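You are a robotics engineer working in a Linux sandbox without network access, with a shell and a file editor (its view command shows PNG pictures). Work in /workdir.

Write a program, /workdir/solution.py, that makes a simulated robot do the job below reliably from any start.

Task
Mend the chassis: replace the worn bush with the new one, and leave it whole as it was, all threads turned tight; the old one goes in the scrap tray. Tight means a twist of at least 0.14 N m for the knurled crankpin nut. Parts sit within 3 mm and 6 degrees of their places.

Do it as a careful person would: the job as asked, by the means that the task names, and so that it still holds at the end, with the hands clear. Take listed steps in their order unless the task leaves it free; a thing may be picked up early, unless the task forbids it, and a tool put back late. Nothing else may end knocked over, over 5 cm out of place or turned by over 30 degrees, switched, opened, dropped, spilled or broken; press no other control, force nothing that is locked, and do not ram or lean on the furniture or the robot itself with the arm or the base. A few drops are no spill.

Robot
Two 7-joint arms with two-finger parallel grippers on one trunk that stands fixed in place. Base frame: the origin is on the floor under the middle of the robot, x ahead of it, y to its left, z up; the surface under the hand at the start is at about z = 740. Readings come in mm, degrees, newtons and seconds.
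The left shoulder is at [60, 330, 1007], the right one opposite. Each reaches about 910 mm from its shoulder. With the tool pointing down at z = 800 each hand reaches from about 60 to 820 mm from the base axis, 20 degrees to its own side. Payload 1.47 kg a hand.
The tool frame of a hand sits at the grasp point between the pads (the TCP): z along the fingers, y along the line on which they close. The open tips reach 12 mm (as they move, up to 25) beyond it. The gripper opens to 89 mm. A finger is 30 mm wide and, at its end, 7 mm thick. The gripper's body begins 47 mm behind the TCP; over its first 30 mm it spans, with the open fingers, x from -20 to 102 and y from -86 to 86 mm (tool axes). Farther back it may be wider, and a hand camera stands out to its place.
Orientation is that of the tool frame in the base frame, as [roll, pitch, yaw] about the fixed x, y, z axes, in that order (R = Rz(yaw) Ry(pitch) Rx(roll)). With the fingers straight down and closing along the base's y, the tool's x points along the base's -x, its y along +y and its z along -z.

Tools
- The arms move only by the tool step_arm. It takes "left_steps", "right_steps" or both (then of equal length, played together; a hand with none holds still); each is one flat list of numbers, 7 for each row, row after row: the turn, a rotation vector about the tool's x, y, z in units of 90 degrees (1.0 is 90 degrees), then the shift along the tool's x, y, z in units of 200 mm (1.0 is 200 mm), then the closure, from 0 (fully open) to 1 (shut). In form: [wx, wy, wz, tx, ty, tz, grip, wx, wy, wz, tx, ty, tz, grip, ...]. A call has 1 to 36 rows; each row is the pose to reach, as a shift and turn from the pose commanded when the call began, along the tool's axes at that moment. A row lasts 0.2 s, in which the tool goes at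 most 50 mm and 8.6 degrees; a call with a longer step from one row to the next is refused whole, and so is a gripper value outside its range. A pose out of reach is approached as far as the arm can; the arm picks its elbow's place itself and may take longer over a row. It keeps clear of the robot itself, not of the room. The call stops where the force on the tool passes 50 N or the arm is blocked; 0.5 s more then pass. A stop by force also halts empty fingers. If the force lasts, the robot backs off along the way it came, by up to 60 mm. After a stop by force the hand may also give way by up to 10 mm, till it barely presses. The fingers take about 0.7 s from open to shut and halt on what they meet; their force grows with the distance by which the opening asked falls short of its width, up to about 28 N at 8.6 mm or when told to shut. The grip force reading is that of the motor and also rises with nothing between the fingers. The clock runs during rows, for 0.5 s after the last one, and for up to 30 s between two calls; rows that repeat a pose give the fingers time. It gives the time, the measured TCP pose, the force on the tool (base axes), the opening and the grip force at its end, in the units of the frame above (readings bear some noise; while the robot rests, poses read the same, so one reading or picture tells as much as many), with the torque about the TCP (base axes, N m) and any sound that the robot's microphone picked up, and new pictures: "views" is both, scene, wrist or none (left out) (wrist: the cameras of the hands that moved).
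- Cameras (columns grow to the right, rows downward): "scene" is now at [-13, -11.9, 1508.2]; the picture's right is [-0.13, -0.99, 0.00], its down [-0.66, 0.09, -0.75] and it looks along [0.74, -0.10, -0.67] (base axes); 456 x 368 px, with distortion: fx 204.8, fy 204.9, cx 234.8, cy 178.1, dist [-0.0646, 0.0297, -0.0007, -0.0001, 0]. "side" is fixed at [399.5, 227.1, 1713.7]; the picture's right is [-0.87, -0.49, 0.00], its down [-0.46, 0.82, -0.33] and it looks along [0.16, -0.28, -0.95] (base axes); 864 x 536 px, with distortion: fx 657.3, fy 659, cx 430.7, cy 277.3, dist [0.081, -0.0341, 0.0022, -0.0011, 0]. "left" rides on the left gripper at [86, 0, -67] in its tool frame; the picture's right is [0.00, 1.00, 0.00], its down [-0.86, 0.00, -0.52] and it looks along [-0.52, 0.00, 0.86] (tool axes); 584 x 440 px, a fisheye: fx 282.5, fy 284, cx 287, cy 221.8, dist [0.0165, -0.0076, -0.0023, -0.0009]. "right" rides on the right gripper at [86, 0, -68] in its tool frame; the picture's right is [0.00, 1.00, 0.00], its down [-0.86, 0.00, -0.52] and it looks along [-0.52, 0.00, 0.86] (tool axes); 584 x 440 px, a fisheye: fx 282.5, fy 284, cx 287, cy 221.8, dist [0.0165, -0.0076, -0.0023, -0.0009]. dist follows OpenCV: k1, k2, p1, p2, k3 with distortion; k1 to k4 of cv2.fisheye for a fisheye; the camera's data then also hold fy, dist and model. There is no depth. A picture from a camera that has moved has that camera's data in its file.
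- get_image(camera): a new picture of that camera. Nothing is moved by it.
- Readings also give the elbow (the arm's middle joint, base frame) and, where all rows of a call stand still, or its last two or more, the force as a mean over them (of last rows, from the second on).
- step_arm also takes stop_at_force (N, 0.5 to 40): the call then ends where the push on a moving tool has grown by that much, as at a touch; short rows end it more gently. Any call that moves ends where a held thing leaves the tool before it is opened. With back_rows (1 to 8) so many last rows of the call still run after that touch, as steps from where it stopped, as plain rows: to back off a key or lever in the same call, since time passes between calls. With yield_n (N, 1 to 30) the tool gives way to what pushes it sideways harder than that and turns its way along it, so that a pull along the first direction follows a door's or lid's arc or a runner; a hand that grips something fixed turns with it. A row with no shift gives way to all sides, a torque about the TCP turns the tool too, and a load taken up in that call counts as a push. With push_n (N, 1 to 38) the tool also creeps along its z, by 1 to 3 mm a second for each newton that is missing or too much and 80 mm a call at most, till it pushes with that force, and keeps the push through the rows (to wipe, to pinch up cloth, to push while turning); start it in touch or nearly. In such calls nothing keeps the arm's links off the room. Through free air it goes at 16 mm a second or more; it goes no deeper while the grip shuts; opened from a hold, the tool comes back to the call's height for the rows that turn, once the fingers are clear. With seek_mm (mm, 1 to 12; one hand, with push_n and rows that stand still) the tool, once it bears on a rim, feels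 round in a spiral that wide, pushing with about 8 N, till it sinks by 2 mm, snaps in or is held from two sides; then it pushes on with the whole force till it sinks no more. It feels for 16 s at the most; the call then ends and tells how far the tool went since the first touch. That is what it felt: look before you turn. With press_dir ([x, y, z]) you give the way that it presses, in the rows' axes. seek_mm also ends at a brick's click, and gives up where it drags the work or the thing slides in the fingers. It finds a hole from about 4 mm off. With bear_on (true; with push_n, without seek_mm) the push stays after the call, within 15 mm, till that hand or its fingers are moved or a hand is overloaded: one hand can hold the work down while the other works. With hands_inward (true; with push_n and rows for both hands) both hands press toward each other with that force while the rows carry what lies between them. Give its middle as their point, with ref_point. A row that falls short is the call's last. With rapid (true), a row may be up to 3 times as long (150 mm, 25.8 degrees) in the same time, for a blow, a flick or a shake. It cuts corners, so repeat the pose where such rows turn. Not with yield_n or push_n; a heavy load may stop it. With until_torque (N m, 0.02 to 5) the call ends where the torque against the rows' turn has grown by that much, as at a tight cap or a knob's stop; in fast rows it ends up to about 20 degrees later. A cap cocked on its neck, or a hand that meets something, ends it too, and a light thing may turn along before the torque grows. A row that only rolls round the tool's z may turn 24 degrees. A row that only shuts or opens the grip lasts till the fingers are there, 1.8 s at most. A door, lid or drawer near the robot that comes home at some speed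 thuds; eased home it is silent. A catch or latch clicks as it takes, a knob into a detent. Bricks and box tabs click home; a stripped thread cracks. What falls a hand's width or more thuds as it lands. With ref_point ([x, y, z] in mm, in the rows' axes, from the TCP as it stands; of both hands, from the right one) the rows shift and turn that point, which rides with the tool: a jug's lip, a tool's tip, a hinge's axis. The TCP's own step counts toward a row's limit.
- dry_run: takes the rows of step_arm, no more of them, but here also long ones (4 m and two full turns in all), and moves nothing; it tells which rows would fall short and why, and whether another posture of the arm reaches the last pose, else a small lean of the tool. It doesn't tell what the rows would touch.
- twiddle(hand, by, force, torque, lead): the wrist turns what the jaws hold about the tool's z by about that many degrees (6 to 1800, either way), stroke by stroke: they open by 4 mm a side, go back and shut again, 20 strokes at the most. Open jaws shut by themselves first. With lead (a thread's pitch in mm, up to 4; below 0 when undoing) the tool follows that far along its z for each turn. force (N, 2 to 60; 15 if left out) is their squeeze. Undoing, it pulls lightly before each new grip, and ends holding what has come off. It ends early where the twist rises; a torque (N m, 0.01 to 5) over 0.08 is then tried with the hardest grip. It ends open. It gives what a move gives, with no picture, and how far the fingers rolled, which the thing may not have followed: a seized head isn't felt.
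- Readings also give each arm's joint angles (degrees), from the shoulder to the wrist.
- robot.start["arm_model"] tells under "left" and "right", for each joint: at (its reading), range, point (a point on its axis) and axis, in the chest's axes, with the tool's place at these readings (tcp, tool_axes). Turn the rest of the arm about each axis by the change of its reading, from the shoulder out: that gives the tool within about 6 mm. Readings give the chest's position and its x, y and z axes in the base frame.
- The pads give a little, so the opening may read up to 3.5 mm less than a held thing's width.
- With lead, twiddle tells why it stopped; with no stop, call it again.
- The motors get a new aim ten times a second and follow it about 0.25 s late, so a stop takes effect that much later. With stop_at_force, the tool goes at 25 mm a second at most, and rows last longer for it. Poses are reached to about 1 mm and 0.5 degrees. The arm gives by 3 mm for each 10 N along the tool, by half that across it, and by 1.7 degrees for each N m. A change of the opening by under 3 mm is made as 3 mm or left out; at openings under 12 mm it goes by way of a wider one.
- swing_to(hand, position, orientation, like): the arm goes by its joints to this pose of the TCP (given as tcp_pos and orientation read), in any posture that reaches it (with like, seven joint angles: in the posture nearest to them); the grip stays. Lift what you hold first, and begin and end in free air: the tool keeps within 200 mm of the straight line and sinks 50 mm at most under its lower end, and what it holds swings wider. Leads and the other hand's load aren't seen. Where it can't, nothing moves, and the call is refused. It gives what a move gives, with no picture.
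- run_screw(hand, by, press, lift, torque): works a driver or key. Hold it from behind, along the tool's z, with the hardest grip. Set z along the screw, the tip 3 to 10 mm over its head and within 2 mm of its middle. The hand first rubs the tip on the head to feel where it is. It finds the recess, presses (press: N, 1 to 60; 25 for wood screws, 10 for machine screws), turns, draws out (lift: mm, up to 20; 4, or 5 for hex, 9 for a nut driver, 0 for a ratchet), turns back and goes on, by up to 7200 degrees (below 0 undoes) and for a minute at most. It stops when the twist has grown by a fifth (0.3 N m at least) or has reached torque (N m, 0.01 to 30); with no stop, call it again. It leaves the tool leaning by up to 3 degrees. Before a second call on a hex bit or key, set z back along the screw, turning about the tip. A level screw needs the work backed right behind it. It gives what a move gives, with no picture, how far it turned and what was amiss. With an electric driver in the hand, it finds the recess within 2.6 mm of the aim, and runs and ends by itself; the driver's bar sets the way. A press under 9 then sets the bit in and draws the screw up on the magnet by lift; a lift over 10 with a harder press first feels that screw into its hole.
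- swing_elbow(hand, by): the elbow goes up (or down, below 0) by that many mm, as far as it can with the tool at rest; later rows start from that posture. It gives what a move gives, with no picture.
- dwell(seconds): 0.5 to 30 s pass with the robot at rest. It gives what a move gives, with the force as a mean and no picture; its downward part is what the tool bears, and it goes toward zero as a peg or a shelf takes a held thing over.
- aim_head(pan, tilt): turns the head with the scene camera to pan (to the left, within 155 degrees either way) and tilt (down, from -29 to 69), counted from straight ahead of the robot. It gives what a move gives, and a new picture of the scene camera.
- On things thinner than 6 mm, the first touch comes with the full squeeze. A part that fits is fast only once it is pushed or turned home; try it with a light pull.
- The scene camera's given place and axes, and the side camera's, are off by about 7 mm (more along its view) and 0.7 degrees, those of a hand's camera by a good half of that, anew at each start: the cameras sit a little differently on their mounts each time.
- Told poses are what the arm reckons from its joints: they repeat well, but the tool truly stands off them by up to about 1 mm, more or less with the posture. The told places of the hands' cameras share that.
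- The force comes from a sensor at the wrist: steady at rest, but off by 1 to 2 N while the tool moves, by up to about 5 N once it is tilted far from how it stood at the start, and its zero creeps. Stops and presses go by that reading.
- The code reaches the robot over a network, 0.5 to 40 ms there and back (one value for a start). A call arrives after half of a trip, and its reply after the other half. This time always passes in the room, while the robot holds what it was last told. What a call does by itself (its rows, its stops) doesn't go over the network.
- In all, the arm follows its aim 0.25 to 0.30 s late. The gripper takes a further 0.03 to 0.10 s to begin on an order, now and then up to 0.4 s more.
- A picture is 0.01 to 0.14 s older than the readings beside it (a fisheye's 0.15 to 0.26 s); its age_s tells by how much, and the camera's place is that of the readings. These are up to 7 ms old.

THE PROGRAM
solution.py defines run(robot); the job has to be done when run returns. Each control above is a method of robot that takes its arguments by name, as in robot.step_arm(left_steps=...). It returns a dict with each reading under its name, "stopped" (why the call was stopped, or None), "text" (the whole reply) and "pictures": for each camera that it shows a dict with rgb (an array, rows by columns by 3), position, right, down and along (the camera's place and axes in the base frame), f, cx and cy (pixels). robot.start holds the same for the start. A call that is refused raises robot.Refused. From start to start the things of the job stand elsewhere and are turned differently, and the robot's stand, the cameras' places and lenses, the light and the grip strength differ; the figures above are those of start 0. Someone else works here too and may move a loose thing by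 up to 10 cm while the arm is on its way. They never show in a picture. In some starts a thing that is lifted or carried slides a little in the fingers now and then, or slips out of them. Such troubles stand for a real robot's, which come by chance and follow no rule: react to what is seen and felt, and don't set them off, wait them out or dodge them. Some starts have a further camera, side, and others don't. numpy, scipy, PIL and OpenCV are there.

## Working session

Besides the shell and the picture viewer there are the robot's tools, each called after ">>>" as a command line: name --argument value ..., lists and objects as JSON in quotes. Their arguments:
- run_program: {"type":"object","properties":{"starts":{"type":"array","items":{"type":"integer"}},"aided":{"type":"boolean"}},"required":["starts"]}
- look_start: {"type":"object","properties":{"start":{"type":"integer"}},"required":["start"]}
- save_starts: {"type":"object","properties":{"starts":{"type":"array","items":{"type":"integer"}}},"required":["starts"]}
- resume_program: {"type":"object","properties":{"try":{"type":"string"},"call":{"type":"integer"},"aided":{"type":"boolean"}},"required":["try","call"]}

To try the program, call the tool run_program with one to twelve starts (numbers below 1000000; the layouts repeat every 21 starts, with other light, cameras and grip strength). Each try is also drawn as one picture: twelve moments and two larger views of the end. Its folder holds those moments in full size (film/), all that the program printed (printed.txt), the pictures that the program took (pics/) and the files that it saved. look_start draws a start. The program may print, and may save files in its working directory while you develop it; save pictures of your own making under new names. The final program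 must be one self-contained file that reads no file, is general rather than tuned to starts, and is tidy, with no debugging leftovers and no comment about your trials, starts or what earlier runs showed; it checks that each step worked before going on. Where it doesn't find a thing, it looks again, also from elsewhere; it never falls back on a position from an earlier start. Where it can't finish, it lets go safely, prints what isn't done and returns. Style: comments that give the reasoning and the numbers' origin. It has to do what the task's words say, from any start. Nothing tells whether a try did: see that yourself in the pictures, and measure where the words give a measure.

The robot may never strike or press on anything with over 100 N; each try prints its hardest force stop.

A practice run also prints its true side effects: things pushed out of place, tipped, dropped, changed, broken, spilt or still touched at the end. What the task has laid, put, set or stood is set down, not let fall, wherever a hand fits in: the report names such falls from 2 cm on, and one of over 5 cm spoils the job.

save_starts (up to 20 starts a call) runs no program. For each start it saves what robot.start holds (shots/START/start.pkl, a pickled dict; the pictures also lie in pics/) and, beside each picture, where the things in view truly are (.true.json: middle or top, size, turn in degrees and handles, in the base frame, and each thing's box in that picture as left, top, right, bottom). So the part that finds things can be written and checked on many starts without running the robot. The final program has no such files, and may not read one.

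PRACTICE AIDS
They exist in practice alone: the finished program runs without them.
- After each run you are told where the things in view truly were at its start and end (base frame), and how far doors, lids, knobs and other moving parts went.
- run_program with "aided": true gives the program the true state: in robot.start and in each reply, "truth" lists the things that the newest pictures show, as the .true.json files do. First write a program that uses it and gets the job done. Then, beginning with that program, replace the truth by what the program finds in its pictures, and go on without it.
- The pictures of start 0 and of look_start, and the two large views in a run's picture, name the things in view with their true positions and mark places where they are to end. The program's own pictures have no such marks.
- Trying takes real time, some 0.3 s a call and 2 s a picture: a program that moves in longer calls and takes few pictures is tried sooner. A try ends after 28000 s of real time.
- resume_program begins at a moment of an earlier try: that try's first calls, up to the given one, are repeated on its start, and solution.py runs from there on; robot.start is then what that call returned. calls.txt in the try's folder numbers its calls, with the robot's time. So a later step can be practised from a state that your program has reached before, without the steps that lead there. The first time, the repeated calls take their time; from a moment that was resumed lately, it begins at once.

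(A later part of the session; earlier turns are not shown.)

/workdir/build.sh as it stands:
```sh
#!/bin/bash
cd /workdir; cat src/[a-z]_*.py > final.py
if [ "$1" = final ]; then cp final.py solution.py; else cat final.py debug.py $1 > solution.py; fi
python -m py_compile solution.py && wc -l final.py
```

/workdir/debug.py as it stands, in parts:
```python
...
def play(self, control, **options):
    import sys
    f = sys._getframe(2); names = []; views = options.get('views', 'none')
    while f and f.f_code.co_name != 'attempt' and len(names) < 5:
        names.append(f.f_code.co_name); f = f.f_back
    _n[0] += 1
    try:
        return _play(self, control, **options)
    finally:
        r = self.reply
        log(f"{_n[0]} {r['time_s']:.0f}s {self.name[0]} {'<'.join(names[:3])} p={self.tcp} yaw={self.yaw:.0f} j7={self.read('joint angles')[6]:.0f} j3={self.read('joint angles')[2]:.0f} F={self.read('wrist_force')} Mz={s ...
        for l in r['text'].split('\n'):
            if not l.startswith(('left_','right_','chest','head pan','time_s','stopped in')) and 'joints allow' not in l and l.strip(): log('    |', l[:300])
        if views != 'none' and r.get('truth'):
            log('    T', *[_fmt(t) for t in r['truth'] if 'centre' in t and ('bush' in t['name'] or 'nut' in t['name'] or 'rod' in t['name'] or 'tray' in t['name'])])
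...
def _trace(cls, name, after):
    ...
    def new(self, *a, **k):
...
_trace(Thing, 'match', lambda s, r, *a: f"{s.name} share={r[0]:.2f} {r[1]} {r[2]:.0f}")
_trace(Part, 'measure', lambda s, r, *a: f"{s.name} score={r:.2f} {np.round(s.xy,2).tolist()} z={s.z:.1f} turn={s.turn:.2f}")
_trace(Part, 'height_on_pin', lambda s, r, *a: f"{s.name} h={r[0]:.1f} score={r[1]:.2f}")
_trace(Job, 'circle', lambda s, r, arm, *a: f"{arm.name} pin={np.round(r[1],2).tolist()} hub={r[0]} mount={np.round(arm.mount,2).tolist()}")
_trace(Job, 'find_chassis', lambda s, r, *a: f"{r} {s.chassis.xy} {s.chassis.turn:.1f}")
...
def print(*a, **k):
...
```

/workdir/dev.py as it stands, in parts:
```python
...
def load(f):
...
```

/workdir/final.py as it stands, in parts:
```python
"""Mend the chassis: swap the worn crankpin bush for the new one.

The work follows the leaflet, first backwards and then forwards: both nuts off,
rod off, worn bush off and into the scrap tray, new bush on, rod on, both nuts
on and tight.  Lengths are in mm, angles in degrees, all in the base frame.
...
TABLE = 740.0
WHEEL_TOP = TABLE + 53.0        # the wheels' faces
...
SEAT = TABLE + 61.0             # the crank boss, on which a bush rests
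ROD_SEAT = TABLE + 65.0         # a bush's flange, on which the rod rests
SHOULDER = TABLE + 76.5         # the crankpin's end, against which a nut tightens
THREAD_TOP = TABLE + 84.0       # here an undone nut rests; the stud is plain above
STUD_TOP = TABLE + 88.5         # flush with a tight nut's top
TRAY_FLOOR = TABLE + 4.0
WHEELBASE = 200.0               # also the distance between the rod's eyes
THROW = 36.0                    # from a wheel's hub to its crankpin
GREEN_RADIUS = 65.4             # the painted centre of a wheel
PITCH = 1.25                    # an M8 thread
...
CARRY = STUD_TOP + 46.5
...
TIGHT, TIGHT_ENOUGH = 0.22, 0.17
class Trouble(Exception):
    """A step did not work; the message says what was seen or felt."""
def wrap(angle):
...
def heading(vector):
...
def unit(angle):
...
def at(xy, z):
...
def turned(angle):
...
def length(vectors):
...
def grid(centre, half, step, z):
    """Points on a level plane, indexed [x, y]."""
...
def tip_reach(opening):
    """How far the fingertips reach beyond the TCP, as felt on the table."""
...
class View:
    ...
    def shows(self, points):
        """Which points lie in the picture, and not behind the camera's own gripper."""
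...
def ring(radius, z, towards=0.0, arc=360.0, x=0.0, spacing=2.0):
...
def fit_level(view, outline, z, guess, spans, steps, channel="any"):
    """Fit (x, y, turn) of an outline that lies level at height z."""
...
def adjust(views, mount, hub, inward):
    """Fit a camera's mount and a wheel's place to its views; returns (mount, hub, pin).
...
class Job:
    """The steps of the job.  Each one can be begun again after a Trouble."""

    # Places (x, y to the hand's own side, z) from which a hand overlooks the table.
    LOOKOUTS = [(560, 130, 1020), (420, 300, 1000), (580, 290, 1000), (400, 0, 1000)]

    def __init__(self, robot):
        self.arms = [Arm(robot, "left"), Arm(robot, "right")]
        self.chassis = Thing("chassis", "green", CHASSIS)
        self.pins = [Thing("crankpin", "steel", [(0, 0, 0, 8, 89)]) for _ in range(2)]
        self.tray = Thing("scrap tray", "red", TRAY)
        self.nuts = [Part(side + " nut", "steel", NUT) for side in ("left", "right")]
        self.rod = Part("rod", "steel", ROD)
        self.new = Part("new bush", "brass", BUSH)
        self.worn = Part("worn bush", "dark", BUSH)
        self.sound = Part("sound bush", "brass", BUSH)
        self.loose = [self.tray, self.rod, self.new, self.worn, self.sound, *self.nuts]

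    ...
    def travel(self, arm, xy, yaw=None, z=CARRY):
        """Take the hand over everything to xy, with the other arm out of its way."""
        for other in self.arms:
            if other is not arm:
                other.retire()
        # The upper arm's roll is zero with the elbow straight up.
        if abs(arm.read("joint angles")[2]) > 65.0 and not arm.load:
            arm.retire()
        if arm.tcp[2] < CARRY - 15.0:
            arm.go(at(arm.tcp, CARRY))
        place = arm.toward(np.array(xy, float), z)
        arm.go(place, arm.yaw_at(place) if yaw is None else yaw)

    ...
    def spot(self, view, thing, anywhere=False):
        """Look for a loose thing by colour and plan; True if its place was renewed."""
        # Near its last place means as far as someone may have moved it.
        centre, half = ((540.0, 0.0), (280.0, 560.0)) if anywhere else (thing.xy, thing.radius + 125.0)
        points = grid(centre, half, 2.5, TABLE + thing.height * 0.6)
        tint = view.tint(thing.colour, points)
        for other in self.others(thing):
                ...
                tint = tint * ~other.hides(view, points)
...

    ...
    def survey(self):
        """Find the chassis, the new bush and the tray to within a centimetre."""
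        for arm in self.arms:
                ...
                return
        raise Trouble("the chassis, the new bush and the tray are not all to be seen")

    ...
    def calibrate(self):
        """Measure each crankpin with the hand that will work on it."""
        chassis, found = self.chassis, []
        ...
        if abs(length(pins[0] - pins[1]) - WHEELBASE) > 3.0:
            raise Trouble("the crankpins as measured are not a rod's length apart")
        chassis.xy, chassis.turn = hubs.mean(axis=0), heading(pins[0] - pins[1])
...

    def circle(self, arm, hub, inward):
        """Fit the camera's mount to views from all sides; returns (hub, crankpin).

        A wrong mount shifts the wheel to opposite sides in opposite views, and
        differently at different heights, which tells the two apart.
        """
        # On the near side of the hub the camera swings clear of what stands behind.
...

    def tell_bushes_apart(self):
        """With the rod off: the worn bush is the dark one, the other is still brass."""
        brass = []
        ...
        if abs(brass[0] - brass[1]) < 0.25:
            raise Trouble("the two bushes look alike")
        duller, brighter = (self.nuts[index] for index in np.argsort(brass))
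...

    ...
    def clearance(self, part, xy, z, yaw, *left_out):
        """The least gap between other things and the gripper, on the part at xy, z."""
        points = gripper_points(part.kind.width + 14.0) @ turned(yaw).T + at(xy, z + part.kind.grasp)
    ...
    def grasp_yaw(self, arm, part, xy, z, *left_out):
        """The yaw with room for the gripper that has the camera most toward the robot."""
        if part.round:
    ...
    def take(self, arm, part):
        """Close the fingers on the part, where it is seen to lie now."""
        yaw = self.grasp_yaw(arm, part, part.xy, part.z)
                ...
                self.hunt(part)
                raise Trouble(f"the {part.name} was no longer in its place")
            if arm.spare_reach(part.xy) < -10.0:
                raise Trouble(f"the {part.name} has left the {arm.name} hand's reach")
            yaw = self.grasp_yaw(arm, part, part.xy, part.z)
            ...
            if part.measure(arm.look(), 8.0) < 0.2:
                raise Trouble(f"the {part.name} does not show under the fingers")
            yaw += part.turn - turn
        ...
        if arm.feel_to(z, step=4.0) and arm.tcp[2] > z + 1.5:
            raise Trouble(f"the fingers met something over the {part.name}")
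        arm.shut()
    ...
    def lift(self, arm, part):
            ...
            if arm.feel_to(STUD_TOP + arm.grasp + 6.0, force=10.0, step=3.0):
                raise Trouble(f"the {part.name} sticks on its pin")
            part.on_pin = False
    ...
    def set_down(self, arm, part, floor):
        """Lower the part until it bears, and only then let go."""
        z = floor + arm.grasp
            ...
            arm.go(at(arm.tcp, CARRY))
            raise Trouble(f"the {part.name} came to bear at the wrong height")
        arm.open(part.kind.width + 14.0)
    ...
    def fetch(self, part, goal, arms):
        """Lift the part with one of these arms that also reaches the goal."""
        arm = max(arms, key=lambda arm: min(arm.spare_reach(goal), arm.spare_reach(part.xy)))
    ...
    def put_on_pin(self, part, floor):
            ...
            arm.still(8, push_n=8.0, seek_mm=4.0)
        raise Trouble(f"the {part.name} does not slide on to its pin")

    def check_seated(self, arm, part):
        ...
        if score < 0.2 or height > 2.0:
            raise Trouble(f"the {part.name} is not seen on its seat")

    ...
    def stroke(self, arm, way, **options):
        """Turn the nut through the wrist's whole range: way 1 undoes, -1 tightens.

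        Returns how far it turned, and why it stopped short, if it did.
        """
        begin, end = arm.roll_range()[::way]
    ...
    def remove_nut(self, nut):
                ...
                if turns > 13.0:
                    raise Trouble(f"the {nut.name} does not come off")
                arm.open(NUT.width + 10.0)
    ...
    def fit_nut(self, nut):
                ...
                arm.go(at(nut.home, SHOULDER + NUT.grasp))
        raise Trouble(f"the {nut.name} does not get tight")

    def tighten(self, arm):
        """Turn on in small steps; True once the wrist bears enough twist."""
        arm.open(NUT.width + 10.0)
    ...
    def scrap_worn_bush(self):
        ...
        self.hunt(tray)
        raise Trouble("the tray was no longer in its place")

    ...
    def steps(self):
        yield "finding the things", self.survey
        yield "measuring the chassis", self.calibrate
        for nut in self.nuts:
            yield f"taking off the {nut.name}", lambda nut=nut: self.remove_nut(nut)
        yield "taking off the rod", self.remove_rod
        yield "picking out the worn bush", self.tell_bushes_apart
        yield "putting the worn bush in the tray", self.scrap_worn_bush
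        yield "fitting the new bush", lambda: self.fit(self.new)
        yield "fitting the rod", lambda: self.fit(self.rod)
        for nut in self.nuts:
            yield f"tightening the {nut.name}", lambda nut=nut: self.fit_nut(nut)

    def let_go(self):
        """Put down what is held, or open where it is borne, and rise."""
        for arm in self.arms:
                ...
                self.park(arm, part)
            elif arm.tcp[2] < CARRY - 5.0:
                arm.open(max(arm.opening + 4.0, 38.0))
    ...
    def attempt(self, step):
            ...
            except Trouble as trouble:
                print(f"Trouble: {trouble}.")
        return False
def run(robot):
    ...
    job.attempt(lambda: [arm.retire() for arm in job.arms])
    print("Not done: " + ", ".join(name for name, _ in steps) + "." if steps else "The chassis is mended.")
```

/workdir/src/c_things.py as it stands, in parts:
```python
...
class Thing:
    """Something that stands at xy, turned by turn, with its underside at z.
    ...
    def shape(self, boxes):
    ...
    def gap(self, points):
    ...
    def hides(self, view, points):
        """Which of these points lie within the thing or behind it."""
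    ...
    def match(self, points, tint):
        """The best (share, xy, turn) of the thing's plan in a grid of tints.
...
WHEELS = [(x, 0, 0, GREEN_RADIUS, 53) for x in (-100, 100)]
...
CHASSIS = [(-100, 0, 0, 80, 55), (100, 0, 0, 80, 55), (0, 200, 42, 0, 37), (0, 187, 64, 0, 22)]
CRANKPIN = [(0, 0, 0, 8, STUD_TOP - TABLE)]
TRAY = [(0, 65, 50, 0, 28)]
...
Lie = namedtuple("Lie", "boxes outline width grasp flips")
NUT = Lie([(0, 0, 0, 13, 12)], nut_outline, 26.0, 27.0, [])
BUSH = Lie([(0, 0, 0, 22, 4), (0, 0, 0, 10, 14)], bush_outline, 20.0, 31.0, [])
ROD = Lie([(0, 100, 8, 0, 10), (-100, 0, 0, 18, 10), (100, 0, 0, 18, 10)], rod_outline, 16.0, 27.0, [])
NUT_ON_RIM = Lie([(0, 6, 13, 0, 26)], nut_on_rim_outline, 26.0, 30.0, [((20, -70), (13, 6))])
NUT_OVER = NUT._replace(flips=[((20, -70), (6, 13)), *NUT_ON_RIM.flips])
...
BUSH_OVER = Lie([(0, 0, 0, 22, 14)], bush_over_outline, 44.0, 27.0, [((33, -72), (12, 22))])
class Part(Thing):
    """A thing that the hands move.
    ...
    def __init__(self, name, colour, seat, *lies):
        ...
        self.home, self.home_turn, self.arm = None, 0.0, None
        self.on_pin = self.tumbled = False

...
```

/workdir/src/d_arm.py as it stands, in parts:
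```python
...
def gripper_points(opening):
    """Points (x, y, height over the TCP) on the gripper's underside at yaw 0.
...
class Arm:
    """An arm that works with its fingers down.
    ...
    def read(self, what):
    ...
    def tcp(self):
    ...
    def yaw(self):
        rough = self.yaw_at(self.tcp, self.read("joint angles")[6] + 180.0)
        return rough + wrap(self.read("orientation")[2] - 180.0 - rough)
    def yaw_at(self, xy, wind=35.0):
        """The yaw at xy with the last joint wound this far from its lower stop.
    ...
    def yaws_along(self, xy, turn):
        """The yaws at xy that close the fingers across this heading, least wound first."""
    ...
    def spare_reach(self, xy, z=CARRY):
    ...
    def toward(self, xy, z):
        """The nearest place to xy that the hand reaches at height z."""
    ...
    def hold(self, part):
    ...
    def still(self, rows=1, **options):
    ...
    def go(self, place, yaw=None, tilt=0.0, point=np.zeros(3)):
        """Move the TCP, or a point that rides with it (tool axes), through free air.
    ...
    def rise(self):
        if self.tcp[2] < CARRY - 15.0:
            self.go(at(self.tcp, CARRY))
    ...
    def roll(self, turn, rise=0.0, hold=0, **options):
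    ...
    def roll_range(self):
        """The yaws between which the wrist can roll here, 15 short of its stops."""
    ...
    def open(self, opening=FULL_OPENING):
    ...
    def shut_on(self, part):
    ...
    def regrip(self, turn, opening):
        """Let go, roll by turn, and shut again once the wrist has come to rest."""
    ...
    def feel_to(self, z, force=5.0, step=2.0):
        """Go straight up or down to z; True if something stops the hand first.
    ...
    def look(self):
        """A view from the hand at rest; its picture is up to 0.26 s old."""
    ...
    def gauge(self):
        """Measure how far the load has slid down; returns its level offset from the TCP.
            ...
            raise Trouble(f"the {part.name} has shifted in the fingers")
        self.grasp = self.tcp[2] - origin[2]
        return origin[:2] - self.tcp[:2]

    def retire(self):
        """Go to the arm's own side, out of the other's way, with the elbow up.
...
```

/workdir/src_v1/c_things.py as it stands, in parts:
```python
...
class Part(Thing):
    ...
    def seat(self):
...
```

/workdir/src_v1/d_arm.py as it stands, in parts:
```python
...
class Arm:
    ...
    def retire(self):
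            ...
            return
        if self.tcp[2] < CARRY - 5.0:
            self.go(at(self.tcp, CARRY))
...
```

```bash
cd /workdir && python - <<'EOF'
p='src/c_things.py'; s=open(p).read()
s=s.replace("NUT_ON_RIM = Lie([(0, 6, 13, 0, 26)], nut_on_rim_outline","NUT_ON_RIM = Lie([(0, 0, 0, 13, 26)], nut_on_rim_outline")
i=s.index("        self.on_pin = self.tumbled = False")
s=s[:i]+'''        self.on_pin = self.fallen = False

    def lay(self, lie):
        self.lie = lie
        self.shape(lie.boxes)

    def settle(self, z=None):
        """Note that the part is on its pin: on its seat, or at this height."""
        self.xy, self.turn, self.z, self.on_pin = self.home, self.home_turn, z or self.seat, True

    def lose(self):
        """Note that the part has fallen, so that its place and lie are unsure."""
        self.z, self.on_pin, self.fallen = TABLE, False, True
        self.lay(self.lies[0])

    def fit(self, view, spans, rise=0.0, lie=None, turn=None):
        """(origin, turn, score) of the part's outline near its supposed place."""
        turn = self.turn if turn is None else turn
        outline = (lie or self.lie).outline(heading(view.eye[:2] - self.xy) - turn)
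        return fit_level(view, outline, at(self.xy, self.z + rise), turn, spans)

    def measure(self, view):
        """Correct xy and turn by the outline; returns its score."""
        origin, self.turn, score = self.fit(view, (8, 8, 0, 0 if self.round else 4))
        self.xy = origin[:2]
        return score

    def tell_lie(self, view):
        """Take the lie whose outline the picture bears out best."""
        fits = [(lie, *self.fit(view, (14, 14, 0, 0), lie=lie, turn=turn)) for lie in self.lies
                for turn in (range(0, 180, 10) if lie is NUT_ON_RIM else [self.turn])]
        lie, origin, self.turn, _ = max(fits, key=lambda fit: fit[-1])
        self.xy = origin[:2]
        self.lay(lie)
'''
open(p,'w').write(s)
p='src/d_arm.py'; s=open(p).read()
s=s.replace("        self.grasp = self.tcp[2] - origin[2]\n","        part.z, self.grasp = origin[2], self.tcp[2] - origin[2]\n")
open(p,'w').write(s)
EOF
cat > src/e_job.py <<'EOF'


# ---------------------------------------------------------------- the job

class Job:
    """The steps of the job.  Each one can be begun again after a Trouble."""

    # Places (x, y to the hand's own side, z) from which a hand overlooks the table.
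    LOOKOUTS = [(560, 130, 1020), (420, 300, 1000), (580, 290, 1000), (400, 0, 1000)]

    def __init__(self, robot):
        self.arms = [Arm(robot, "left"), Arm(robot, "right")]
        self.chassis = Thing("chassis", "green", CHASSIS)
        self.tray = Thing("scrap tray", "red", TRAY)
        self.nuts = [Part(side + " nut", "steel", SHOULDER, NUT, NUT_ON_RIM) for side in ("left", "right")]
        self.rod = Part("rod", "steel", ROD_SEAT, ROD)
        self.new = Part("new bush", "brass", SEAT, BUSH, BUSH_OVER)
        self.worn = Part("worn bush", "dark", SEAT, BUSH, BUSH_OVER)
        self.sound = Part("sound bush", "brass", SEAT, BUSH)
        self.parts = [self.rod, self.new, self.worn, self.sound, *self.nuts]
        # The crankpins, and whatever a part has met on its way down.
        self.obstacles = []

    def others(self, thing):
        return [other for other in (self.chassis, self.tray, *self.parts, *self.obstacles)
                if other is not thing and other.xy is not None]

    def nearest_arm(self, xy):
        return max(self.arms, key=lambda arm: arm.spare_reach(xy))

    def in_tray(self, thing):
        return thing is not self.tray and self.tray.gap(at(thing.xy, TABLE)) < -10.0

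    def travel(self, arm, xy, yaw=None, z=CARRY):
        """Take the hand over everything to xy, with the other arm out of its way."""
        for other in self.arms:
            if other is not arm:
                other.retire()
        # The upper arm's roll is zero with the elbow straight up.
        if abs(arm.read("joint angles")[2]) > 65.0 and not arm.load:
            arm.retire()
        arm.rise()
        place = arm.toward(np.array(xy, float), z)
        arm.go(place, arm.yaw_at(place) if yaw is None else yaw)

    # ------------------------------------------------------------ finding

    def lookouts(self, first):
        for x, y, z in self.LOOKOUTS:
            for arm in sorted(self.arms, key=lambda arm: arm is not first):
                self.travel(arm, (x, y * arm.side), z=z)
                arm.open()
                yield arm.look()

    def spot(self, view, thing, anywhere=False):
        """Look for a loose thing by colour and plan; True if its place was renewed."""
        # The bench ends 460 mm before the hubs, and 600 mm to each side of the chassis.
        bench = self.chassis.xy - [150.0, 0.0], (290.0, 560.0)
        # Near its last place means as far as someone may have moved it.
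        centre, half = bench if anywhere else (thing.xy, thing.radius + 125.0)
        points = grid(centre, half, 2.5, TABLE + thing.height * 0.6)
        tint = view.tint(thing.colour, points) * (np.abs(points[..., :2] - bench[0]) < bench[1]).all(-1)
        for other in self.others(thing):
            if other is self.chassis or other.z > TRAY_FLOOR or other.colour == thing.colour:
                tint = tint * ~other.hides(view, points)
        share, xy, turn = thing.match(points, tint)
        if share < 0.5:
            return False
        thing.xy, thing.z = xy, TABLE
        if not thing.round:
            thing.turn = turn
        if self.tray.xy is not None and self.in_tray(thing):
            thing.z = TRAY_FLOOR
        return True

    def hunt(self, thing):
        """Look for the thing all over the bench; True once it is found."""
        return any(self.spot(view, thing, anywhere=True)
                   for view in self.lookouts(self.nearest_arm(thing.xy)))

    def look_at(self, xy):
        arm = self.nearest_arm(xy)
        self.travel(arm, xy)
        arm.open(60.0)
        return arm.look()

    def find_fallen(self):
        """See where and how each fallen part has come to lie."""
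        for part in self.parts:
            if not part.fallen:
                continue
            if self.spot(self.look_at(part.xy), part) or self.hunt(part):
                part.tell_lie(self.look_at(part.xy))
            elif length(part.xy - part.home) < 8.0:
                # It was lost right over its pin; the fingers will confirm that it is on it.
                part.settle(THREAD_TOP if part in self.nuts else None)
            else:
                raise Trouble(f"the {part.name} is nowhere to be seen")
            part.fallen = False

    def survey(self):
        """Find the chassis, the new bush and the tray to within a centimetre."""
        for arm in self.arms:
            arm.retire()
        self.chassis.xy = self.new.xy = self.tray.xy = None
        for view in self.lookouts(self.arms[0]):
            if self.chassis.xy is None and not self.find_chassis(view):
                continue
            if all([thing.xy is not None or self.spot(view, thing, anywhere=True)
                    for thing in (self.new, self.tray)]):
                return
        raise Trouble("the chassis, the new bush and the tray are not all to be seen")

    def find_chassis(self, view):
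        wheels = Thing("wheels", "green", WHEELS)
        wheels.turn = 90.0      # so that the turn found points to the robot's left
        points = grid((600.0, 0.0), (260.0, 520.0), 4.0, WHEEL_TOP)
        share, xy, turn = wheels.match(points, view.tint("green", points))
        rims = np.vstack([ring(GREEN_RADIUS, 0.0, x=x, spacing=5.0) for x in (-100.0, 100.0)])
        middle, turn, score = fit_level(view, rims, at(xy, WHEEL_TOP), turn, (12, 12, 0, 5), "green")
        # One wheel alone has a share of 0.36, and both in full view twice that.
        if share > 0.45 and score > 0.2:
            self.chassis.xy, self.chassis.turn = middle[:2], turn
        return self.chassis.xy is not None

    def calibrate(self):
        """Measure each crankpin with the hand that will work on it."""
        chassis, found = self.chassis, []
        wheels = [(chassis.xy - WHEELBASE / 2 * unit(inward), inward)
                  for inward in (chassis.turn + 180.0, chassis.turn)]
        for nut, (hub, inward) in zip(self.nuts, wheels):
            nut.arm = self.nearest_arm(hub)
            found.append(self.circle(nut.arm, hub, inward))
        for arm in self.arms:
            if all(nut.arm is not arm for nut in self.nuts):
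                self.circle(arm, *max(wheels, key=lambda wheel: arm.spare_reach(wheel[0])))
        hubs, pins = np.swapaxes(found, 0, 1)
        if abs(length(pins[0] - pins[1]) - WHEELBASE) > 3.0:
            raise Trouble("the crankpins as measured are not a rod's length apart")
        chassis.xy, chassis.turn = hubs.mean(axis=0), heading(pins[0] - pins[1])
        self.rod.home, self.rod.home_turn = pins.mean(axis=0), chassis.turn
        self.rod.arm = self.nearest_arm(self.rod.home)
        self.rod.settle()
        for nut, pin in zip(self.nuts, pins):
            nut.home = pin
            nut.settle()
            self.obstacles.append(Thing("crankpin", None, CRANKPIN, pin))

    def circle(self, arm, hub, inward):
        """Fit the camera's mount to views from all sides; returns (hub, crankpin).

        A wrong mount shifts the wheel to opposite sides in opposite views, and
        differently at different heights, which tells the two apart.
        """
        # On the near side of the hub the camera swings clear of what stands behind.
        centre = hub - [THROW, 0.0]
        self.travel(arm, centre + 80.0 * unit(inward), z=950.0)
        arm.open()
        views = [arm.look()]
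        self.travel(arm, centre, z=865.0)
        views.append(arm.look())
        for _ in range(3):
            arm.roll(90.0 * arm.side)
            views.append(arm.look())
        arm.go(arm.toward(centre - [50.0, 0.0], 920.0))
        views.append(arm.look())
        arm.roll(-270.0 * arm.side)
        arm.mount, hub, pin = adjust(views, arm.mount, hub, inward)
        return hub, pin

    def tell_bushes_apart(self):
        """With the rod off: the worn bush is the dark one, the other is still brass."""
        flange = ring(17.0, 4.0)[:, :3]
        brass = [self.look_at(nut.home).tint("brass", flange + at(nut.home, SEAT)).mean()
                 for nut in self.nuts]
        if abs(brass[0] - brass[1]) < 0.25:
            raise Trouble("the two bushes look alike")
        duller, brighter = (self.nuts[index] for index in np.argsort(brass))
        for bush, nut in ((self.worn, duller), (self.new, duller), (self.sound, brighter)):
            bush.home, bush.arm = nut.home, nut.arm
        self.worn.settle()
        self.sound.settle()

    # ------------------------------------------------------------ handling

    def clearance(self, part, xy, z, yaw):
        """The least gap between other things and the gripper, on the part at xy, z."""
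        points = gripper_points(part.lie.width + 14.0) @ turned(yaw).T + at(xy, z + part.lie.grasp)
        # The tray is hollow, and the leaflet stands as little as 70 mm behind the hubs.
        gaps = [np.abs(other.gap(points)) if other is self.tray else other.gap(points)
                for other in self.others(part)]
        return min(np.min(gaps), self.chassis.xy[0] + 70.0 - points[:, 0].max())

    def grasp_yaw(self, arm, part, xy, z):
        """The yaw with room for the gripper that has the camera most toward the robot."""
        if part.round and part.lie is not NUT_ON_RIM:
            yaws = [arm.yaw_at(xy, wind) for wind in range(35, 306, 10)]
        else:
            yaws = arm.yaws_along(xy, part.turn)
        if part.on_pin:
            return yaws[0]
        return max(yaws, key=lambda yaw: min(self.clearance(part, xy, z, yaw), 12.0))

    def take(self, arm, part):
        """Close the fingers on the part, where it is seen to lie now."""
        yaw = self.grasp_yaw(arm, part, part.xy, part.z)
        self.travel(arm, part.xy, yaw)
        arm.open(part.lie.width + 14.0)
        if not part.on_pin:
            if not self.spot(arm.look(), part):
                self.hunt(part)
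                raise Trouble(f"the {part.name} was no longer in its place")
            if arm.spare_reach(part.xy) < -10.0:
                raise Trouble(f"the {part.name} has left the {arm.name} hand's reach")
            yaw = self.grasp_yaw(arm, part, part.xy, part.z)
            if length(part.xy - arm.tcp[:2]) > 8.0 or abs(yaw - arm.yaw) > 10.0:
                arm.go(at(part.xy, CARRY), yaw)
            # At this height the tips still clear the tray's rim.
            arm.go(at(part.xy, part.z + part.lie.grasp + 35.0), yaw)
        # A hand knows its own crankpin better than one picture could tell it.
        if not (part.on_pin and part.round and arm is part.arm):
            turn = part.turn
            if part.measure(arm.look()) < 0.2:
                raise Trouble(f"the {part.name} does not show under the fingers")
            yaw += part.turn - turn
        arm.go(at(part.xy, arm.tcp[2]), yaw)
        z = part.z + part.lie.grasp
        if arm.feel_to(z, step=4.0) and arm.tcp[2] > z + 1.5:
            raise Trouble(f"the fingers met something over the {part.name}")
        arm.shut_on(part)

    def lift(self, arm, part):
        self.take(arm, part)
        arm.hold(part)
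        if part.on_pin:
            # 10 N is well over the rod's weight, and well under what the pads hold.
            if arm.feel_to(STUD_TOP + arm.grasp + 6.0, force=10.0, step=3.0):
                raise Trouble(f"the {part.name} sticks on its pin")
            part.on_pin = False
        else:
            # A part may lie with its edge under a wheel; it is drawn out first.
            ways = [unit(angle) for angle in range(0, 360, 15)]
            gaps = [self.chassis.gap(at(part.xy + 12.0 * way, TABLE + 40.0)) for way in ways]
            if part.round and max(gaps) < part.radius + 16.0:
                arm.go(arm.tcp + [0.0, 0.0, 3.0])
                arm.go(arm.tcp + at(15.0 * ways[np.argmax(gaps)], 0.0))
        arm.rise()

    def set_down(self, arm, part, floor):
        """Lower the part until it bears, and only then let go."""
        z = floor + arm.grasp
        arm.go(at(arm.tcp, z + 38.0))
        # It may have slid down by up to 9 mm and still be held.
        if not arm.feel_to(z - 8.0, step=3.0) or arm.tcp[2] > z + 9.0:
            self.obstacles.append(Thing("obstacle", None, TRAY[:0] + [(0, 0, 0, 20, 30)], part.xy))
            raise Trouble(f"the {part.name} came to bear at the wrong height")
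        arm.open(part.lie.width + 14.0)
        part.z = floor
        arm.rise()

    def free_place(self, part, near, arms, spine):
        """A place on the table, near a given one, with room around a line through it."""
        places = grid((430.0, 50.0), (120.0, 340.0), 20.0, TABLE).reshape(-1, 3)
        places = places[np.min([arm.spare_reach(places[:, :2]) for arm in arms], axis=0) > 30.0]
        points = places[:, None] + np.linspace(at(spine[0], 0.0), at(spine[1], 0.0), 12)
        room = np.min([other.gap(points).min(axis=1) for other in self.others(part)], axis=0)
        # 90 mm leave room for the gripper at any yaw.
        return places[np.argmax(6.0 * np.minimum(room, 90.0) - length(places[:, :2] - near))][:2]

    def put_aside(self, arm, part, near, also_for=(), yaw=None, spine=None):
        """Set the held part down on a place that is seen to be free."""
        if spine is None:
            spine = np.outer([-1.0, 1.0], unit(part.turn)) * part.boxes[0, 1]
        for _ in range(3):
            place = self.free_place(part, near, (arm, *also_for), spine)
            roomy = self.grasp_yaw(arm, part, place, TABLE) if part.round else arm.yaw
            self.travel(arm, place, roomy if yaw is None else yaw)
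            view = arm.look()
            for thing in (self.tray, *self.parts):
                if thing.xy is not None and thing.z == TABLE and view.shows(at(thing.xy, TABLE)):
                    self.spot(view, thing)
            if length(self.free_place(part, near, (arm, *also_for), spine) - place) < 45.0:
                break
        self.set_down(arm, part, TABLE)

    def park(self, arm, part):
        # A nut goes to its own side, so that the two are not mixed up.
        self.put_aside(arm, part, part.home + 0.6 * (part.home - self.rod.home) * (part in self.nuts))

    def flip(self, arm, part):
        """Right the held part: take it with the hand leaning one way, set it down leaning the other."""
        # The leaning hand lies over the table toward its own side, and needs a free lane there.
        yaw, lane = 90.0 * arm.side, np.outer([-40.0, 200.0], [0.0, arm.side])
        self.put_aside(arm, part, (380.0, 0.0), yaw=yaw, spine=lane)
        place, flips, width = part.xy, part.lie.flips, part.lie.width
        for tilts, heights in flips:
            # The part is held at the point that keeps the fingers' lowest corner
            # (15 mm aside, 25 ahead) 1.5 mm over the table at both tilts.
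            down = np.array([unit(90.0 - tilt) for tilt in tilts])
            x, z = np.linalg.solve(down, np.abs(down) @ [15.0, tip_reach(width)] + 1.5 - heights)
            point = np.array([x, 0.0, z])
            arm.go(at(place, TABLE + heights[0] + 12.0), yaw, tilts[0], point)
            arm.feel_to(arm.tcp[2] - 12.0)
            arm.shut_on(part)
            arm.hold(part)
            for tilt in tilts:
                arm.go(at(place, TABLE + 40.0), yaw, tilt, point)
            arm.feel_to(arm.tcp[2] - 45.0 + heights[1])
            arm.open(width + 10.0)
            arm.go(at(place, TABLE + heights[1] + 12.0), yaw, tilts[1], point)
        part.xy = place
        part.lose()
        raise Trouble(f"the {part.name} had to be turned over")

    def fetch(self, part, goal, arms):
        """Lift the part with one of these arms that also reaches the goal."""
        arm = max(arms, key=lambda arm: min(arm.spare_reach(goal), arm.spare_reach(part.xy)))
        if min(arm.spare_reach(goal), arm.spare_reach(part.xy)) < -10.0:
            # No hand reaches both, so the part changes hands in the table's middle.
            arm, helper = max(arms, key=lambda arm: arm.spare_reach(goal)), self.nearest_arm(part.xy)
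            self.lift(helper, part)
            self.put_aside(helper, part, (part.home[0], 0.0), [arm])
        self.lift(arm, part)
        return arm

    def put_on_pin(self, part, floor):
        """Carry the part to its home and slide it down to floor, where it is still held."""
        arm = self.fetch(part, part.home, [part.arm])
        if part.lie.flips:
            self.flip(arm, part)
        # The rod goes back the same way round.
        yaw = arm.yaw_at(part.home) if part.round else min(
            arm.yaws_along(part.home, part.home_turn),
            key=lambda yaw: abs(wrap(yaw + arm.skew - part.home_turn)))
        self.travel(arm, part.home, yaw)
        offset = arm.gauge()
        arm.go(at(part.home - offset, STUD_TOP + arm.grasp + 9.0), yaw)
        for _ in range(3):
            arm.feel_to(floor + arm.grasp - 12.0, force=6.0)
            # A part that has slid once more stops the hand early, too.
            if part.z > floor + 2.5:
                arm.gauge()
            if part.z < floor + 2.5:
                return
            arm.still(8, push_n=8.0, seek_mm=4.0)
        raise Trouble(f"the {part.name} does not slide on to its pin")

    def leave_seated(self, part):
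        """Let go of the part, and see that it is down on its seat."""
        arm = part.arm
        arm.open(part.lie.width + 12.0)
        part.settle()
        for yaw in (None if part.round else arm.yaw, arm.yaw_at(part.home, 125.0)):
            self.travel(arm, part.home, yaw)
            arm.open(60.0)
            # A part has half a millimetre of play; its height then shows to 2 mm.
            origin, _, score = part.fit(arm.look(), (0.4, 0.4, 9, 0), rise=6.0)
            if score > 0.15 and origin[2] < part.seat + 3.0:
                return
        part.settle(max(origin[2], part.seat))
        raise Trouble(f"the {part.name} is not seen on its seat")

    # ------------------------------------------------------------ threads

    def stroke(self, nut, way, **options):
        """Turn the nut through the wrist's whole range: way 1 undoes, -1 tightens.

        Returns why it stopped short, if it did.
        """
        def height(turn):
            return float(np.clip(nut.z + PITCH * turn / 360.0, SHOULDER, THREAD_TOP))

        arm = nut.arm
        begin, end = arm.roll_range()[::way]
        arm.regrip(begin - arm.yaw, NUT.width + 10.0)
        if abs(arm.opening - NUT.width) > 2.0:
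            raise Trouble(f"the {nut.name} is not between the fingers")
        begin = arm.yaw
        stopped = arm.roll(end - begin, height(end - begin) - nut.z, **options)
        nut.z = height(arm.yaw - begin)
        return stopped

    def comes_off(self, nut):
        """Pull lightly; True if the nut leaves its stud, and is then held."""
        arm, z = nut.arm, nut.arm.tcp[2]
        if arm.feel_to(STUD_TOP + NUT.grasp + 3.0, force=6.0, step=1.5):
            arm.open(NUT.width + 10.0)
            arm.go(at(nut.home, z))
            return False
        nut.on_pin, nut.z = False, nut.z + arm.tcp[2] - z
        arm.hold(nut)
        return True

    def remove_nut(self, nut):
        if not nut.on_pin:
            return
        self.take(nut.arm, nut)
        # The thread's six turns take seven strokes.
        for _ in range(14):
            self.stroke(nut, 1)
            if nut.z == THREAD_TOP and self.comes_off(nut):
                return self.park(nut.arm, nut)
        raise Trouble(f"the {nut.name} does not come off")

    def fit_nut(self, nut):
        arm = nut.arm
        if nut.on_pin:
            self.travel(arm, nut.home)
        else:
            self.put_on_pin(nut, THREAD_TOP)
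            # Both faces look alike, but upside down a nut slides over the thread.
            if nut.z < (SHOULDER + THREAD_TOP) / 2:
                nut.lay(NUT_OVER)
                self.flip(arm, nut)
        arm.open(NUT.width + 12.0)
        nut.settle(nut.z if nut.on_pin else THREAD_TOP)
        # With the fingers open the hand takes up its place on the stud's axis.
        arm.go(at(nut.home, nut.z + NUT.grasp - 1.0))
        for _ in range(10):
            if self.stroke(nut, -1, until_torque=0.1) and self.tighten(nut):
                return self.leave_seated(nut)
        if self.comes_off(nut):
            nut.lay(NUT_OVER)
            self.flip(arm, nut)
        raise Trouble(f"the {nut.name} does not get tight")

    def tighten(self, nut):
        """Turn on in small steps; True once the wrist bears enough twist."""
        arm = nut.arm
        arm.open(NUT.width + 10.0)
        arm.roll(np.mean(arm.roll_range()) + 50.0 - arm.yaw, hold=1)
        idle = arm.read("moment")[2]
        arm.shut_on(nut)
        twists = []
        # The twist grows by about 0.006 N m a degree once the nut bears.
        for _ in range(20):
            arm.roll(-4.0, hold=2)
            twists.append(arm.read("moment")[2] - idle)
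            if np.mean(twists[-2:]) >= TIGHT and len(twists) > 1:
                return True
        # Weak pads slip before that, at a twist which is then enough or not.
        return np.mean(twists[-5:]) >= TIGHT_ENOUGH

    # ------------------------------------------------------------ steps

    def remove_rod(self):
        if self.rod.on_pin:
            self.lift(self.rod.arm, self.rod)
            self.park(self.rod.arm, self.rod)

    def scrap_worn_bush(self):
        tray, worn = self.tray, self.worn
        if not self.in_tray(worn):
            self.put_in_tray(self.fetch(worn, tray.xy, self.arms), worn)
        if not ((self.spot(self.look_at(tray.xy), worn) or self.hunt(worn)) and self.in_tray(worn)):
            raise Trouble("the worn bush is not seen in the tray")

    def put_in_tray(self, arm, part):
        tray = self.tray
        for _ in range(3):
            self.travel(arm, tray.xy, self.grasp_yaw(arm, part, tray.xy, TRAY_FLOOR))
            if not self.spot(arm.look(), tray):
                break
            if length(tray.xy - arm.tcp[:2]) < 12.0:
                return self.set_down(arm, part, TRAY_FLOOR)
        self.park(arm, part)
        self.hunt(tray)
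        raise Trouble("the tray was no longer in its place")

    def fit(self, part):
        self.put_on_pin(part, part.seat)
        self.leave_seated(part)

    def steps(self):
        yield "finding the things", self.survey
        yield "measuring the chassis", self.calibrate
        for nut in self.nuts:
            yield f"taking off the {nut.name}", lambda nut=nut: self.remove_nut(nut)
        yield "taking off the rod", self.remove_rod
        yield "picking out the worn bush", self.tell_bushes_apart
        yield "putting the worn bush in the tray", self.scrap_worn_bush
        yield "fitting the new bush", lambda: self.fit(self.new)
        yield "fitting the rod", lambda: self.fit(self.rod)
        for nut in self.nuts:
            yield f"tightening the {nut.name}", lambda nut=nut: self.fit_nut(nut)

    def let_go(self):
        """Put down what is held, or open where it is borne, and rise."""
        for arm in self.arms:
            if arm.load and not arm.load.on_pin:
                self.park(arm, arm.load)
            elif arm.tcp[2] < CARRY - 15.0:
                arm.open(max(arm.opening + 4.0, 38.0))
                arm.rise()


def attempt(*actions):
    """Run the actions in turn, afresh after each Trouble; False if that is given up."""
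    for _ in range(10):
        try:
            for action in actions:
                action()
            return True
        except Trouble as trouble:
            print(f"Trouble: {trouble}.")
    return False


def run(robot):
    job = Job(robot)
    steps = list(job.steps())
    while steps and attempt(job.let_go, job.find_fallen, steps[0][1]):
        steps.pop(0)
    attempt(job.let_go, *(arm.retire for arm in job.arms))
    print("Not done: " + ", ".join(name for name, _ in steps) + "." if steps else "The chassis is mended.")
EOF
sed -i 's/TRAY\[:0\] + \[(0, 0, 0, 20, 30)\]/[(0, 0, 0, 20, 30)]/' src/e_job.py
python - <<'EOF'
p='/workdir/debug.py'; s=open(p).read()
s=s.replace("""_trace(Part, 'measure', lambda s, r, *a: f"{s.name} score={r:.2f} {np.round(s.xy,2).tolist()} z={s.z:.1f} turn={s.turn:.2f}")
_trace(Part, 'height_on_pin', lambda s, r, *a: f"{s.name} h={r[0]:.1f} score={r[1]:.2f}")
""","""_trace(Part, 'fit', lambda s, r, v, spans, *a: f"{s.name} score={r[2]:.2f} {np.round(r[0],2).tolist()} dz={r[0][2]-s.z:.1f} turn={r[1]:.2f} spans={spans}")
_trace(Part, 'tell_lie', lambda s, r, *a: f"{s.name} {s.lie.outline.__name__} {s.xy} {s.turn}")
""")
s=s.replace("if views != 'none' and r.get('truth'):","if views != 'none' and r.get('truth'):")
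open(p,'w').write(s)
EOF
./build.sh; python -m pyflakes final.py 2>/dev/null | head; python summ.py | cut -c1-120
```

```text
1216 final.py
0 4 worn [659, 80, 808, -90] good [659, -120, 808, -90] new [732, 236, 747, -63] tray [521, -252, 744, -109] [('short co
1 4 worn [659, 130, 808, -90] good [659, -70, 808, -90] new [550, 226, 747, -43] tray [512, -162, 744, -113] [('short co
2 4 worn [609, 230, 808, -90] good [609, 30, 808, -90] new [699, 380, 747, -86] tray [625, -203, 744, -89] [('short coup
3 4 worn [659, 30, 808, -90] good [659, -170, 808, -90] new [484, 102, 747, 62] tray [561, -23, 744, 87] [('short coupli
4 4 worn [609, 180, 808, -90] good [609, -20, 808, -90] new [506, 106, 747, -176] tray [495, -251, 744, -91] [('short co
5 4 worn [609, 30, 808, -90] good [609, -170, 808, -90] new [488, 258, 747, 28] tray [521, -371, 744, -65] [('short coup
6 4 worn [609, 130, 808, -90] good [609, -70, 808, -90] new [661, 297, 747, -176] tray [697, -333, 744, -121] [('short c
7 4 worn [609, 30, 808, -90] good [609, -170, 808, -90] new [605, 230, 747, -33] tray [567, -349, 744, -93] [('short cou
8 4 worn [609, 180, 808, -90] good [609, -20, 808, -90] new [523, 308, 747, 137] tray [600, -283, 744, -87] [('short cou
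9 4 worn [659, 180, 808, -90] good [659, -20, 808, -90] new [602, 143, 747, 6] tray [635, -241, 744, -90] [('short coupl
10 4 worn [609, 230, 808, -90] good [609, 30, 808, -90] new [514, 281, 747, -166] tray [627, -176, 744, -74] [('short co
11 4 worn [659, 180, 808, -90] good [659, -20, 808, -90] new [560, 259, 747, 90] tray [590, -198, 744, -52] [('short cou
12 4 worn [609, 80, 808, -90] good [609, -120, 808, -90] new [458, 263, 747, -75] tray [593, -336, 744, -81] [('short co
13 4 worn [659, 130, 808, -90] good [659, -70, 808, -90] new [707, 363, 747, 107] tray [647, -264, 744, -74] [('short co
14 4 worn [659, 180, 808, -90] good [659, -20, 808, -90] new [637, 325, 747, 144] tray [687, -282, 744, -74] [('short co
15 4 worn [659, 180, 808, -90] good [659, -20, 808, -90] new [605, 309, 747, 113] tray [709, -261, 744, -53] [('short co
16 4 worn [609, 130, 808, -90] good [609, -70, 808, -90] new [430, 271, 747, -168] tray [514, -303, 744, -117] [('short 
17 4 worn [659, 230, 808, -90] good [659, 30, 808, -90] new [664, 380, 747, -138] tray [530, -180, 744, -91] [('short co
18 4 worn [659, 230, 808, -90] good [659, 30, 808, -90] new [539, 335, 747, 25] tray [714, -222, 744, -52] [('short coup
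19 4 worn [609, 180, 808, -90] good [609, -20, 808, -90] new [510, 388, 747, 178] tray [499, -103, 744, -91] [('short co
```

```bash
cd /workdir && python - <<'EOF'
p='src/e_job.py'; s=open(p).read()
s=s.replace("bench = self.chassis.xy - [150.0, 0.0], (290.0, 560.0)","bench = self.chassis.xy - [130.0, 0.0], (310.0, 560.0)")
s=s.replace('''step=3.0):
                raise Trouble(f"the {part.name} sticks on its pin")''','''step=3.0):
                arm.feel_to(part.seat + arm.grasp)
                raise Trouble(f"the {part.name} sticks on its pin")''')
s=s.replace("elif arm.tcp[2] < CARRY - 15.0:","elif arm.tcp[2] < CARRY - 5.0:")
open(p,'w').write(s)
p='src/d_arm.py'; s=open(p).read()
s=s.replace("if self.tcp[2] < CARRY - 15.0:","if self.tcp[2] < CARRY - 5.0:")
open(p,'w').write(s)
EOF
cat > x2.py <<'EOF'

def run(robot):
    job = Job(robot)
    A = lambda f: attempt(job.let_go, job.find_fallen, f)
    A(job.survey); A(job.calibrate)
    k = int(job.chassis.xy[1] > 0)
    nut = job.nuts[k]
    A(lambda: job.remove_nut(nut))
    try:
        job.lift(nut.arm, nut)
        nut.lay(NUT_OVER if k else NUT._replace(flips=NUT_OVER.flips[:1]))
        job.flip(nut.arm, nut)
    except Trouble as t:
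        print('X', t)
    print('result', A(lambda: job.fit_nut(nut)))
    attempt(job.let_go, *(arm.retire for arm in job.arms))
EOF
./build.sh x2.py
```

```text
1217 final.py
```

>>> run_program --starts '[0,3,4,10]' --aided true

```text
start 0: the program ran to its end; ended at 690 s after 403 calls; force stops 0; side effects: none; picture: runs/017_start0/film.png
truly, at the start (base frame, mm): new bush middle [732.0, 236.0, 747.0], turned -63.0 degrees; crankpin bush middle [659.0, -120.0, 808.0], turned -90.0 degrees; short coupling rod middle [659.0, -20.0, 810.0], turned -90.0 degrees; knurled crankpin nut middle [659.0, 80.0, 822.0], turned -90.0 degrees; knurled crankpin nut middle [659.0, -120.0, 822.0], turned -90.0 degrees; worn bush middle [659.0, 80.0, 808.0], turned -90.0 degrees; tray top [521.0, -252.0, 744.0], turned -109.0 degrees; scrap tray middle [521.0, -252.0, 754.0], turned -109.0 degrees
truly, at the end (base frame, mm): new bush middle [732.0, 236.0, 747.0], turned -63.0 degrees; crankpin bush middle [659.0, -120.0, 808.0], turned -90.0 degrees; short coupling rod middle [659.0, -20.0, 810.0], turned -90.0 degrees; knurled crankpin nut middle [659.0, 80.0, 822.0], turned -65.0 degrees; knurled crankpin nut middle [659.0, -120.0, 822.0], turned -90.0 degrees; worn bush middle [659.0, 80.0, 808.0], turned -90.0 degrees; tray top [521.0, -252.0, 744.0], turned -109.0 degrees; scrap tray middle [521.0, -252.0, 754.0], turned -109.0 degrees; fire bar middle [445.0, -637.0, 764.0], turned 0.0 degrees; fire bar middle [445.0, -670.0, 764.0], turned 0.0 degrees; fire bar middle [445.0, -703.0, 764.0], turned 0.0 degrees
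[92] X the left nut had to be turned over
[125] Trouble: the left hand fell short of [370. -10. 780.]: stopped in row 13 (left hand): the arm was blocked; the commanded pose is now the measured one.
[154] Trouble: the left hand fell short of [370. -10. 780.]: stopped in row 13 (left hand): the arm was blocked; the commanded pose is now the measured one.
[183] Trouble: the left hand fell short of [371. -10. 780.]: stopped in row 13 (left hand): the arm was blocked; the commanded pose is now the measured one.
[218] Trouble: the left nut had to be turned over.
[235] Trouble: the left nut does not show under the fingers.
[274] Trouble: the left nut slipped from the fingers.
[327] Trouble: the left nut had to be turned over.
[348] Trouble: the left nut slipped from the fingers.
[401] result True

start 3: the program ran to its end; ended at 346 s after 182 calls; force stops 0; side effects: none; picture: runs/017_start3/film.png
truly, at the start (base frame, mm): new bush middle [484.0, 102.0, 747.0], turned 62.0 degrees; crankpin bush middle [659.0, -170.0, 808.0], turned -90.0 degrees; short coupling rod middle [659.0, -70.0, 810.0], turned -90.0 degrees; knurled crankpin nut middle [659.0, 30.0, 822.0], turned -90.0 degrees; knurled crankpin nut middle [659.0, -170.0, 822.0], turned -90.0 degrees; worn bush middle [659.0, 30.0, 808.0], turned -90.0 degrees; tray top [561.0, -23.0, 744.0], turned 87.0 degrees; scrap tray middle [561.0, -23.0, 754.0], turned 87.0 degrees
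truly, at the end (base frame, mm): new bush middle [484.0, 102.0, 747.0], turned 62.0 degrees; crankpin bush middle [659.0, -170.0, 808.0], turned -90.0 degrees; short coupling rod middle [659.0, -70.0, 810.0], turned -90.0 degrees; knurled crankpin nut middle [659.0, 30.0, 822.0], turned 179.0 degrees; knurled crankpin nut middle [659.0, -170.0, 822.0], turned -90.0 degrees; worn bush middle [659.0, 30.0, 808.0], turned -90.0 degrees; tray top [561.0, -23.0, 744.0], turned 87.0 degrees; fire bar middle [445.0, -687.0, 764.0], turned 0.0 degrees; scrap tray middle [561.0, -23.0, 754.0], turned 87.0 degrees
[92] X the left nut had to be turned over
[125] Trouble: the left nut slipped from the fingers.
[180] result True

start 4: the program ran to its end; ended at 364 s after 202 calls; force stops 0; side effects: none; picture: runs/017_start4/film.png
truly, at the start (base frame, mm): new bush middle [506.0, 106.0, 747.0], turned -176.0 degrees; crankpin bush middle [609.0, -20.0, 808.0], turned -90.0 degrees; short coupling rod middle [609.0, 80.0, 810.0], turned -90.0 degrees; knurled crankpin nut middle [609.0, 180.0, 822.0], turned -90.0 degrees; knurled crankpin nut middle [609.0, -20.0, 822.0], turned -90.0 degrees; worn bush middle [609.0, 180.0, 808.0], turned -90.0 degrees; tray top [495.0, -251.0, 744.0], turned -91.0 degrees; scrap tray middle [495.0, -251.0, 754.0], turned -91.0 degrees
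truly, at the end (base frame, mm): new bush middle [506.0, 106.0, 747.0], turned -176.0 degrees; crankpin bush middle [609.0, -20.0, 808.0], turned -90.0 degrees; short coupling rod middle [609.0, 80.0, 810.0], turned -90.0 degrees; knurled crankpin nut middle [609.0, 180.0, 822.0], turned -90.0 degrees; knurled crankpin nut middle [609.0, -20.0, 822.0], turned -29.0 degrees; worn bush middle [609.0, 180.0, 808.0], turned -90.0 degrees; tray top [495.0, -251.0, 744.0], turned -91.0 degrees; scrap tray middle [495.0, -251.0, 754.0], turned -91.0 degrees; fire bar middle [395.0, -537.0, 764.0], turned 0.0 degrees; fire bar middle [395.0, -570.0, 764.0], turned 0.0 degrees; chassis leaflet middle [860.0, 176.0, 873.0], turned -92.0 degrees; fire bar middle [395.0, -603.0, 764.0], turned 0.0 degrees; fire bar middle [395.0, -636.0, 764.0], turned 0.0 degrees; fire bar middle [395.0, -669.0, 764.0], turned 0.0 degrees
[98] X the right nut had to be turned over
[148] Trouble: the right nut had to be turned over.
[200] result True

start 10: the program ran to its end; ended at 422 s after 230 calls; force stops 0; side effects: none; picture: runs/017_start10/film.png
truly, at the start (base frame, mm): new bush middle [514.0, 281.0, 747.0], turned -166.0 degrees; crankpin bush middle [609.0, 30.0, 808.0], turned -90.0 degrees; short coupling rod middle [609.0, 130.0, 810.0], turned -90.0 degrees; knurled crankpin nut middle [609.0, 230.0, 822.0], turned -90.0 degrees; knurled crankpin nut middle [609.0, 30.0, 822.0], turned -90.0 degrees; worn bush middle [609.0, 230.0, 808.0], turned -90.0 degrees; tray top [627.0, -176.0, 744.0], turned -74.0 degrees; scrap tray middle [627.0, -176.0, 754.0], turned -74.0 degrees
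truly, at the end (base frame, mm): new bush middle [514.0, 281.0, 747.0], turned -166.0 degrees; crankpin bush middle [609.0, 30.0, 808.0], turned -90.0 degrees; short coupling rod middle [609.0, 130.0, 810.0], turned -90.0 degrees; knurled crankpin nut middle [609.0, 230.0, 822.0], turned -90.0 degrees; knurled crankpin nut middle [609.0, 30.0, 822.0], turned 17.0 degrees; worn bush middle [609.0, 230.0, 808.0], turned -90.0 degrees; tray top [627.0, -176.0, 744.0], turned -74.0 degrees; fire bar middle [395.0, -487.0, 764.0], turned 0.0 degrees; scrap tray middle [627.0, -176.0, 754.0], turned -74.0 degrees; fire bar middle [395.0, -520.0, 764.0], turned 0.0 degrees; fire bar middle [395.0, -553.0, 764.0], turned 0.0 degrees; chassis leaflet middle [832.0, 191.0, 873.0], turned -94.0 degrees; fire bar middle [395.0, -586.0, 764.0], turned 0.0 degrees; fire bar middle [395.0, -619.0, 764.0], turned 0.0 degrees
[115] X the right nut had to be turned over
[168] Trouble: the right nut had to be turned over.
[228] result True
```

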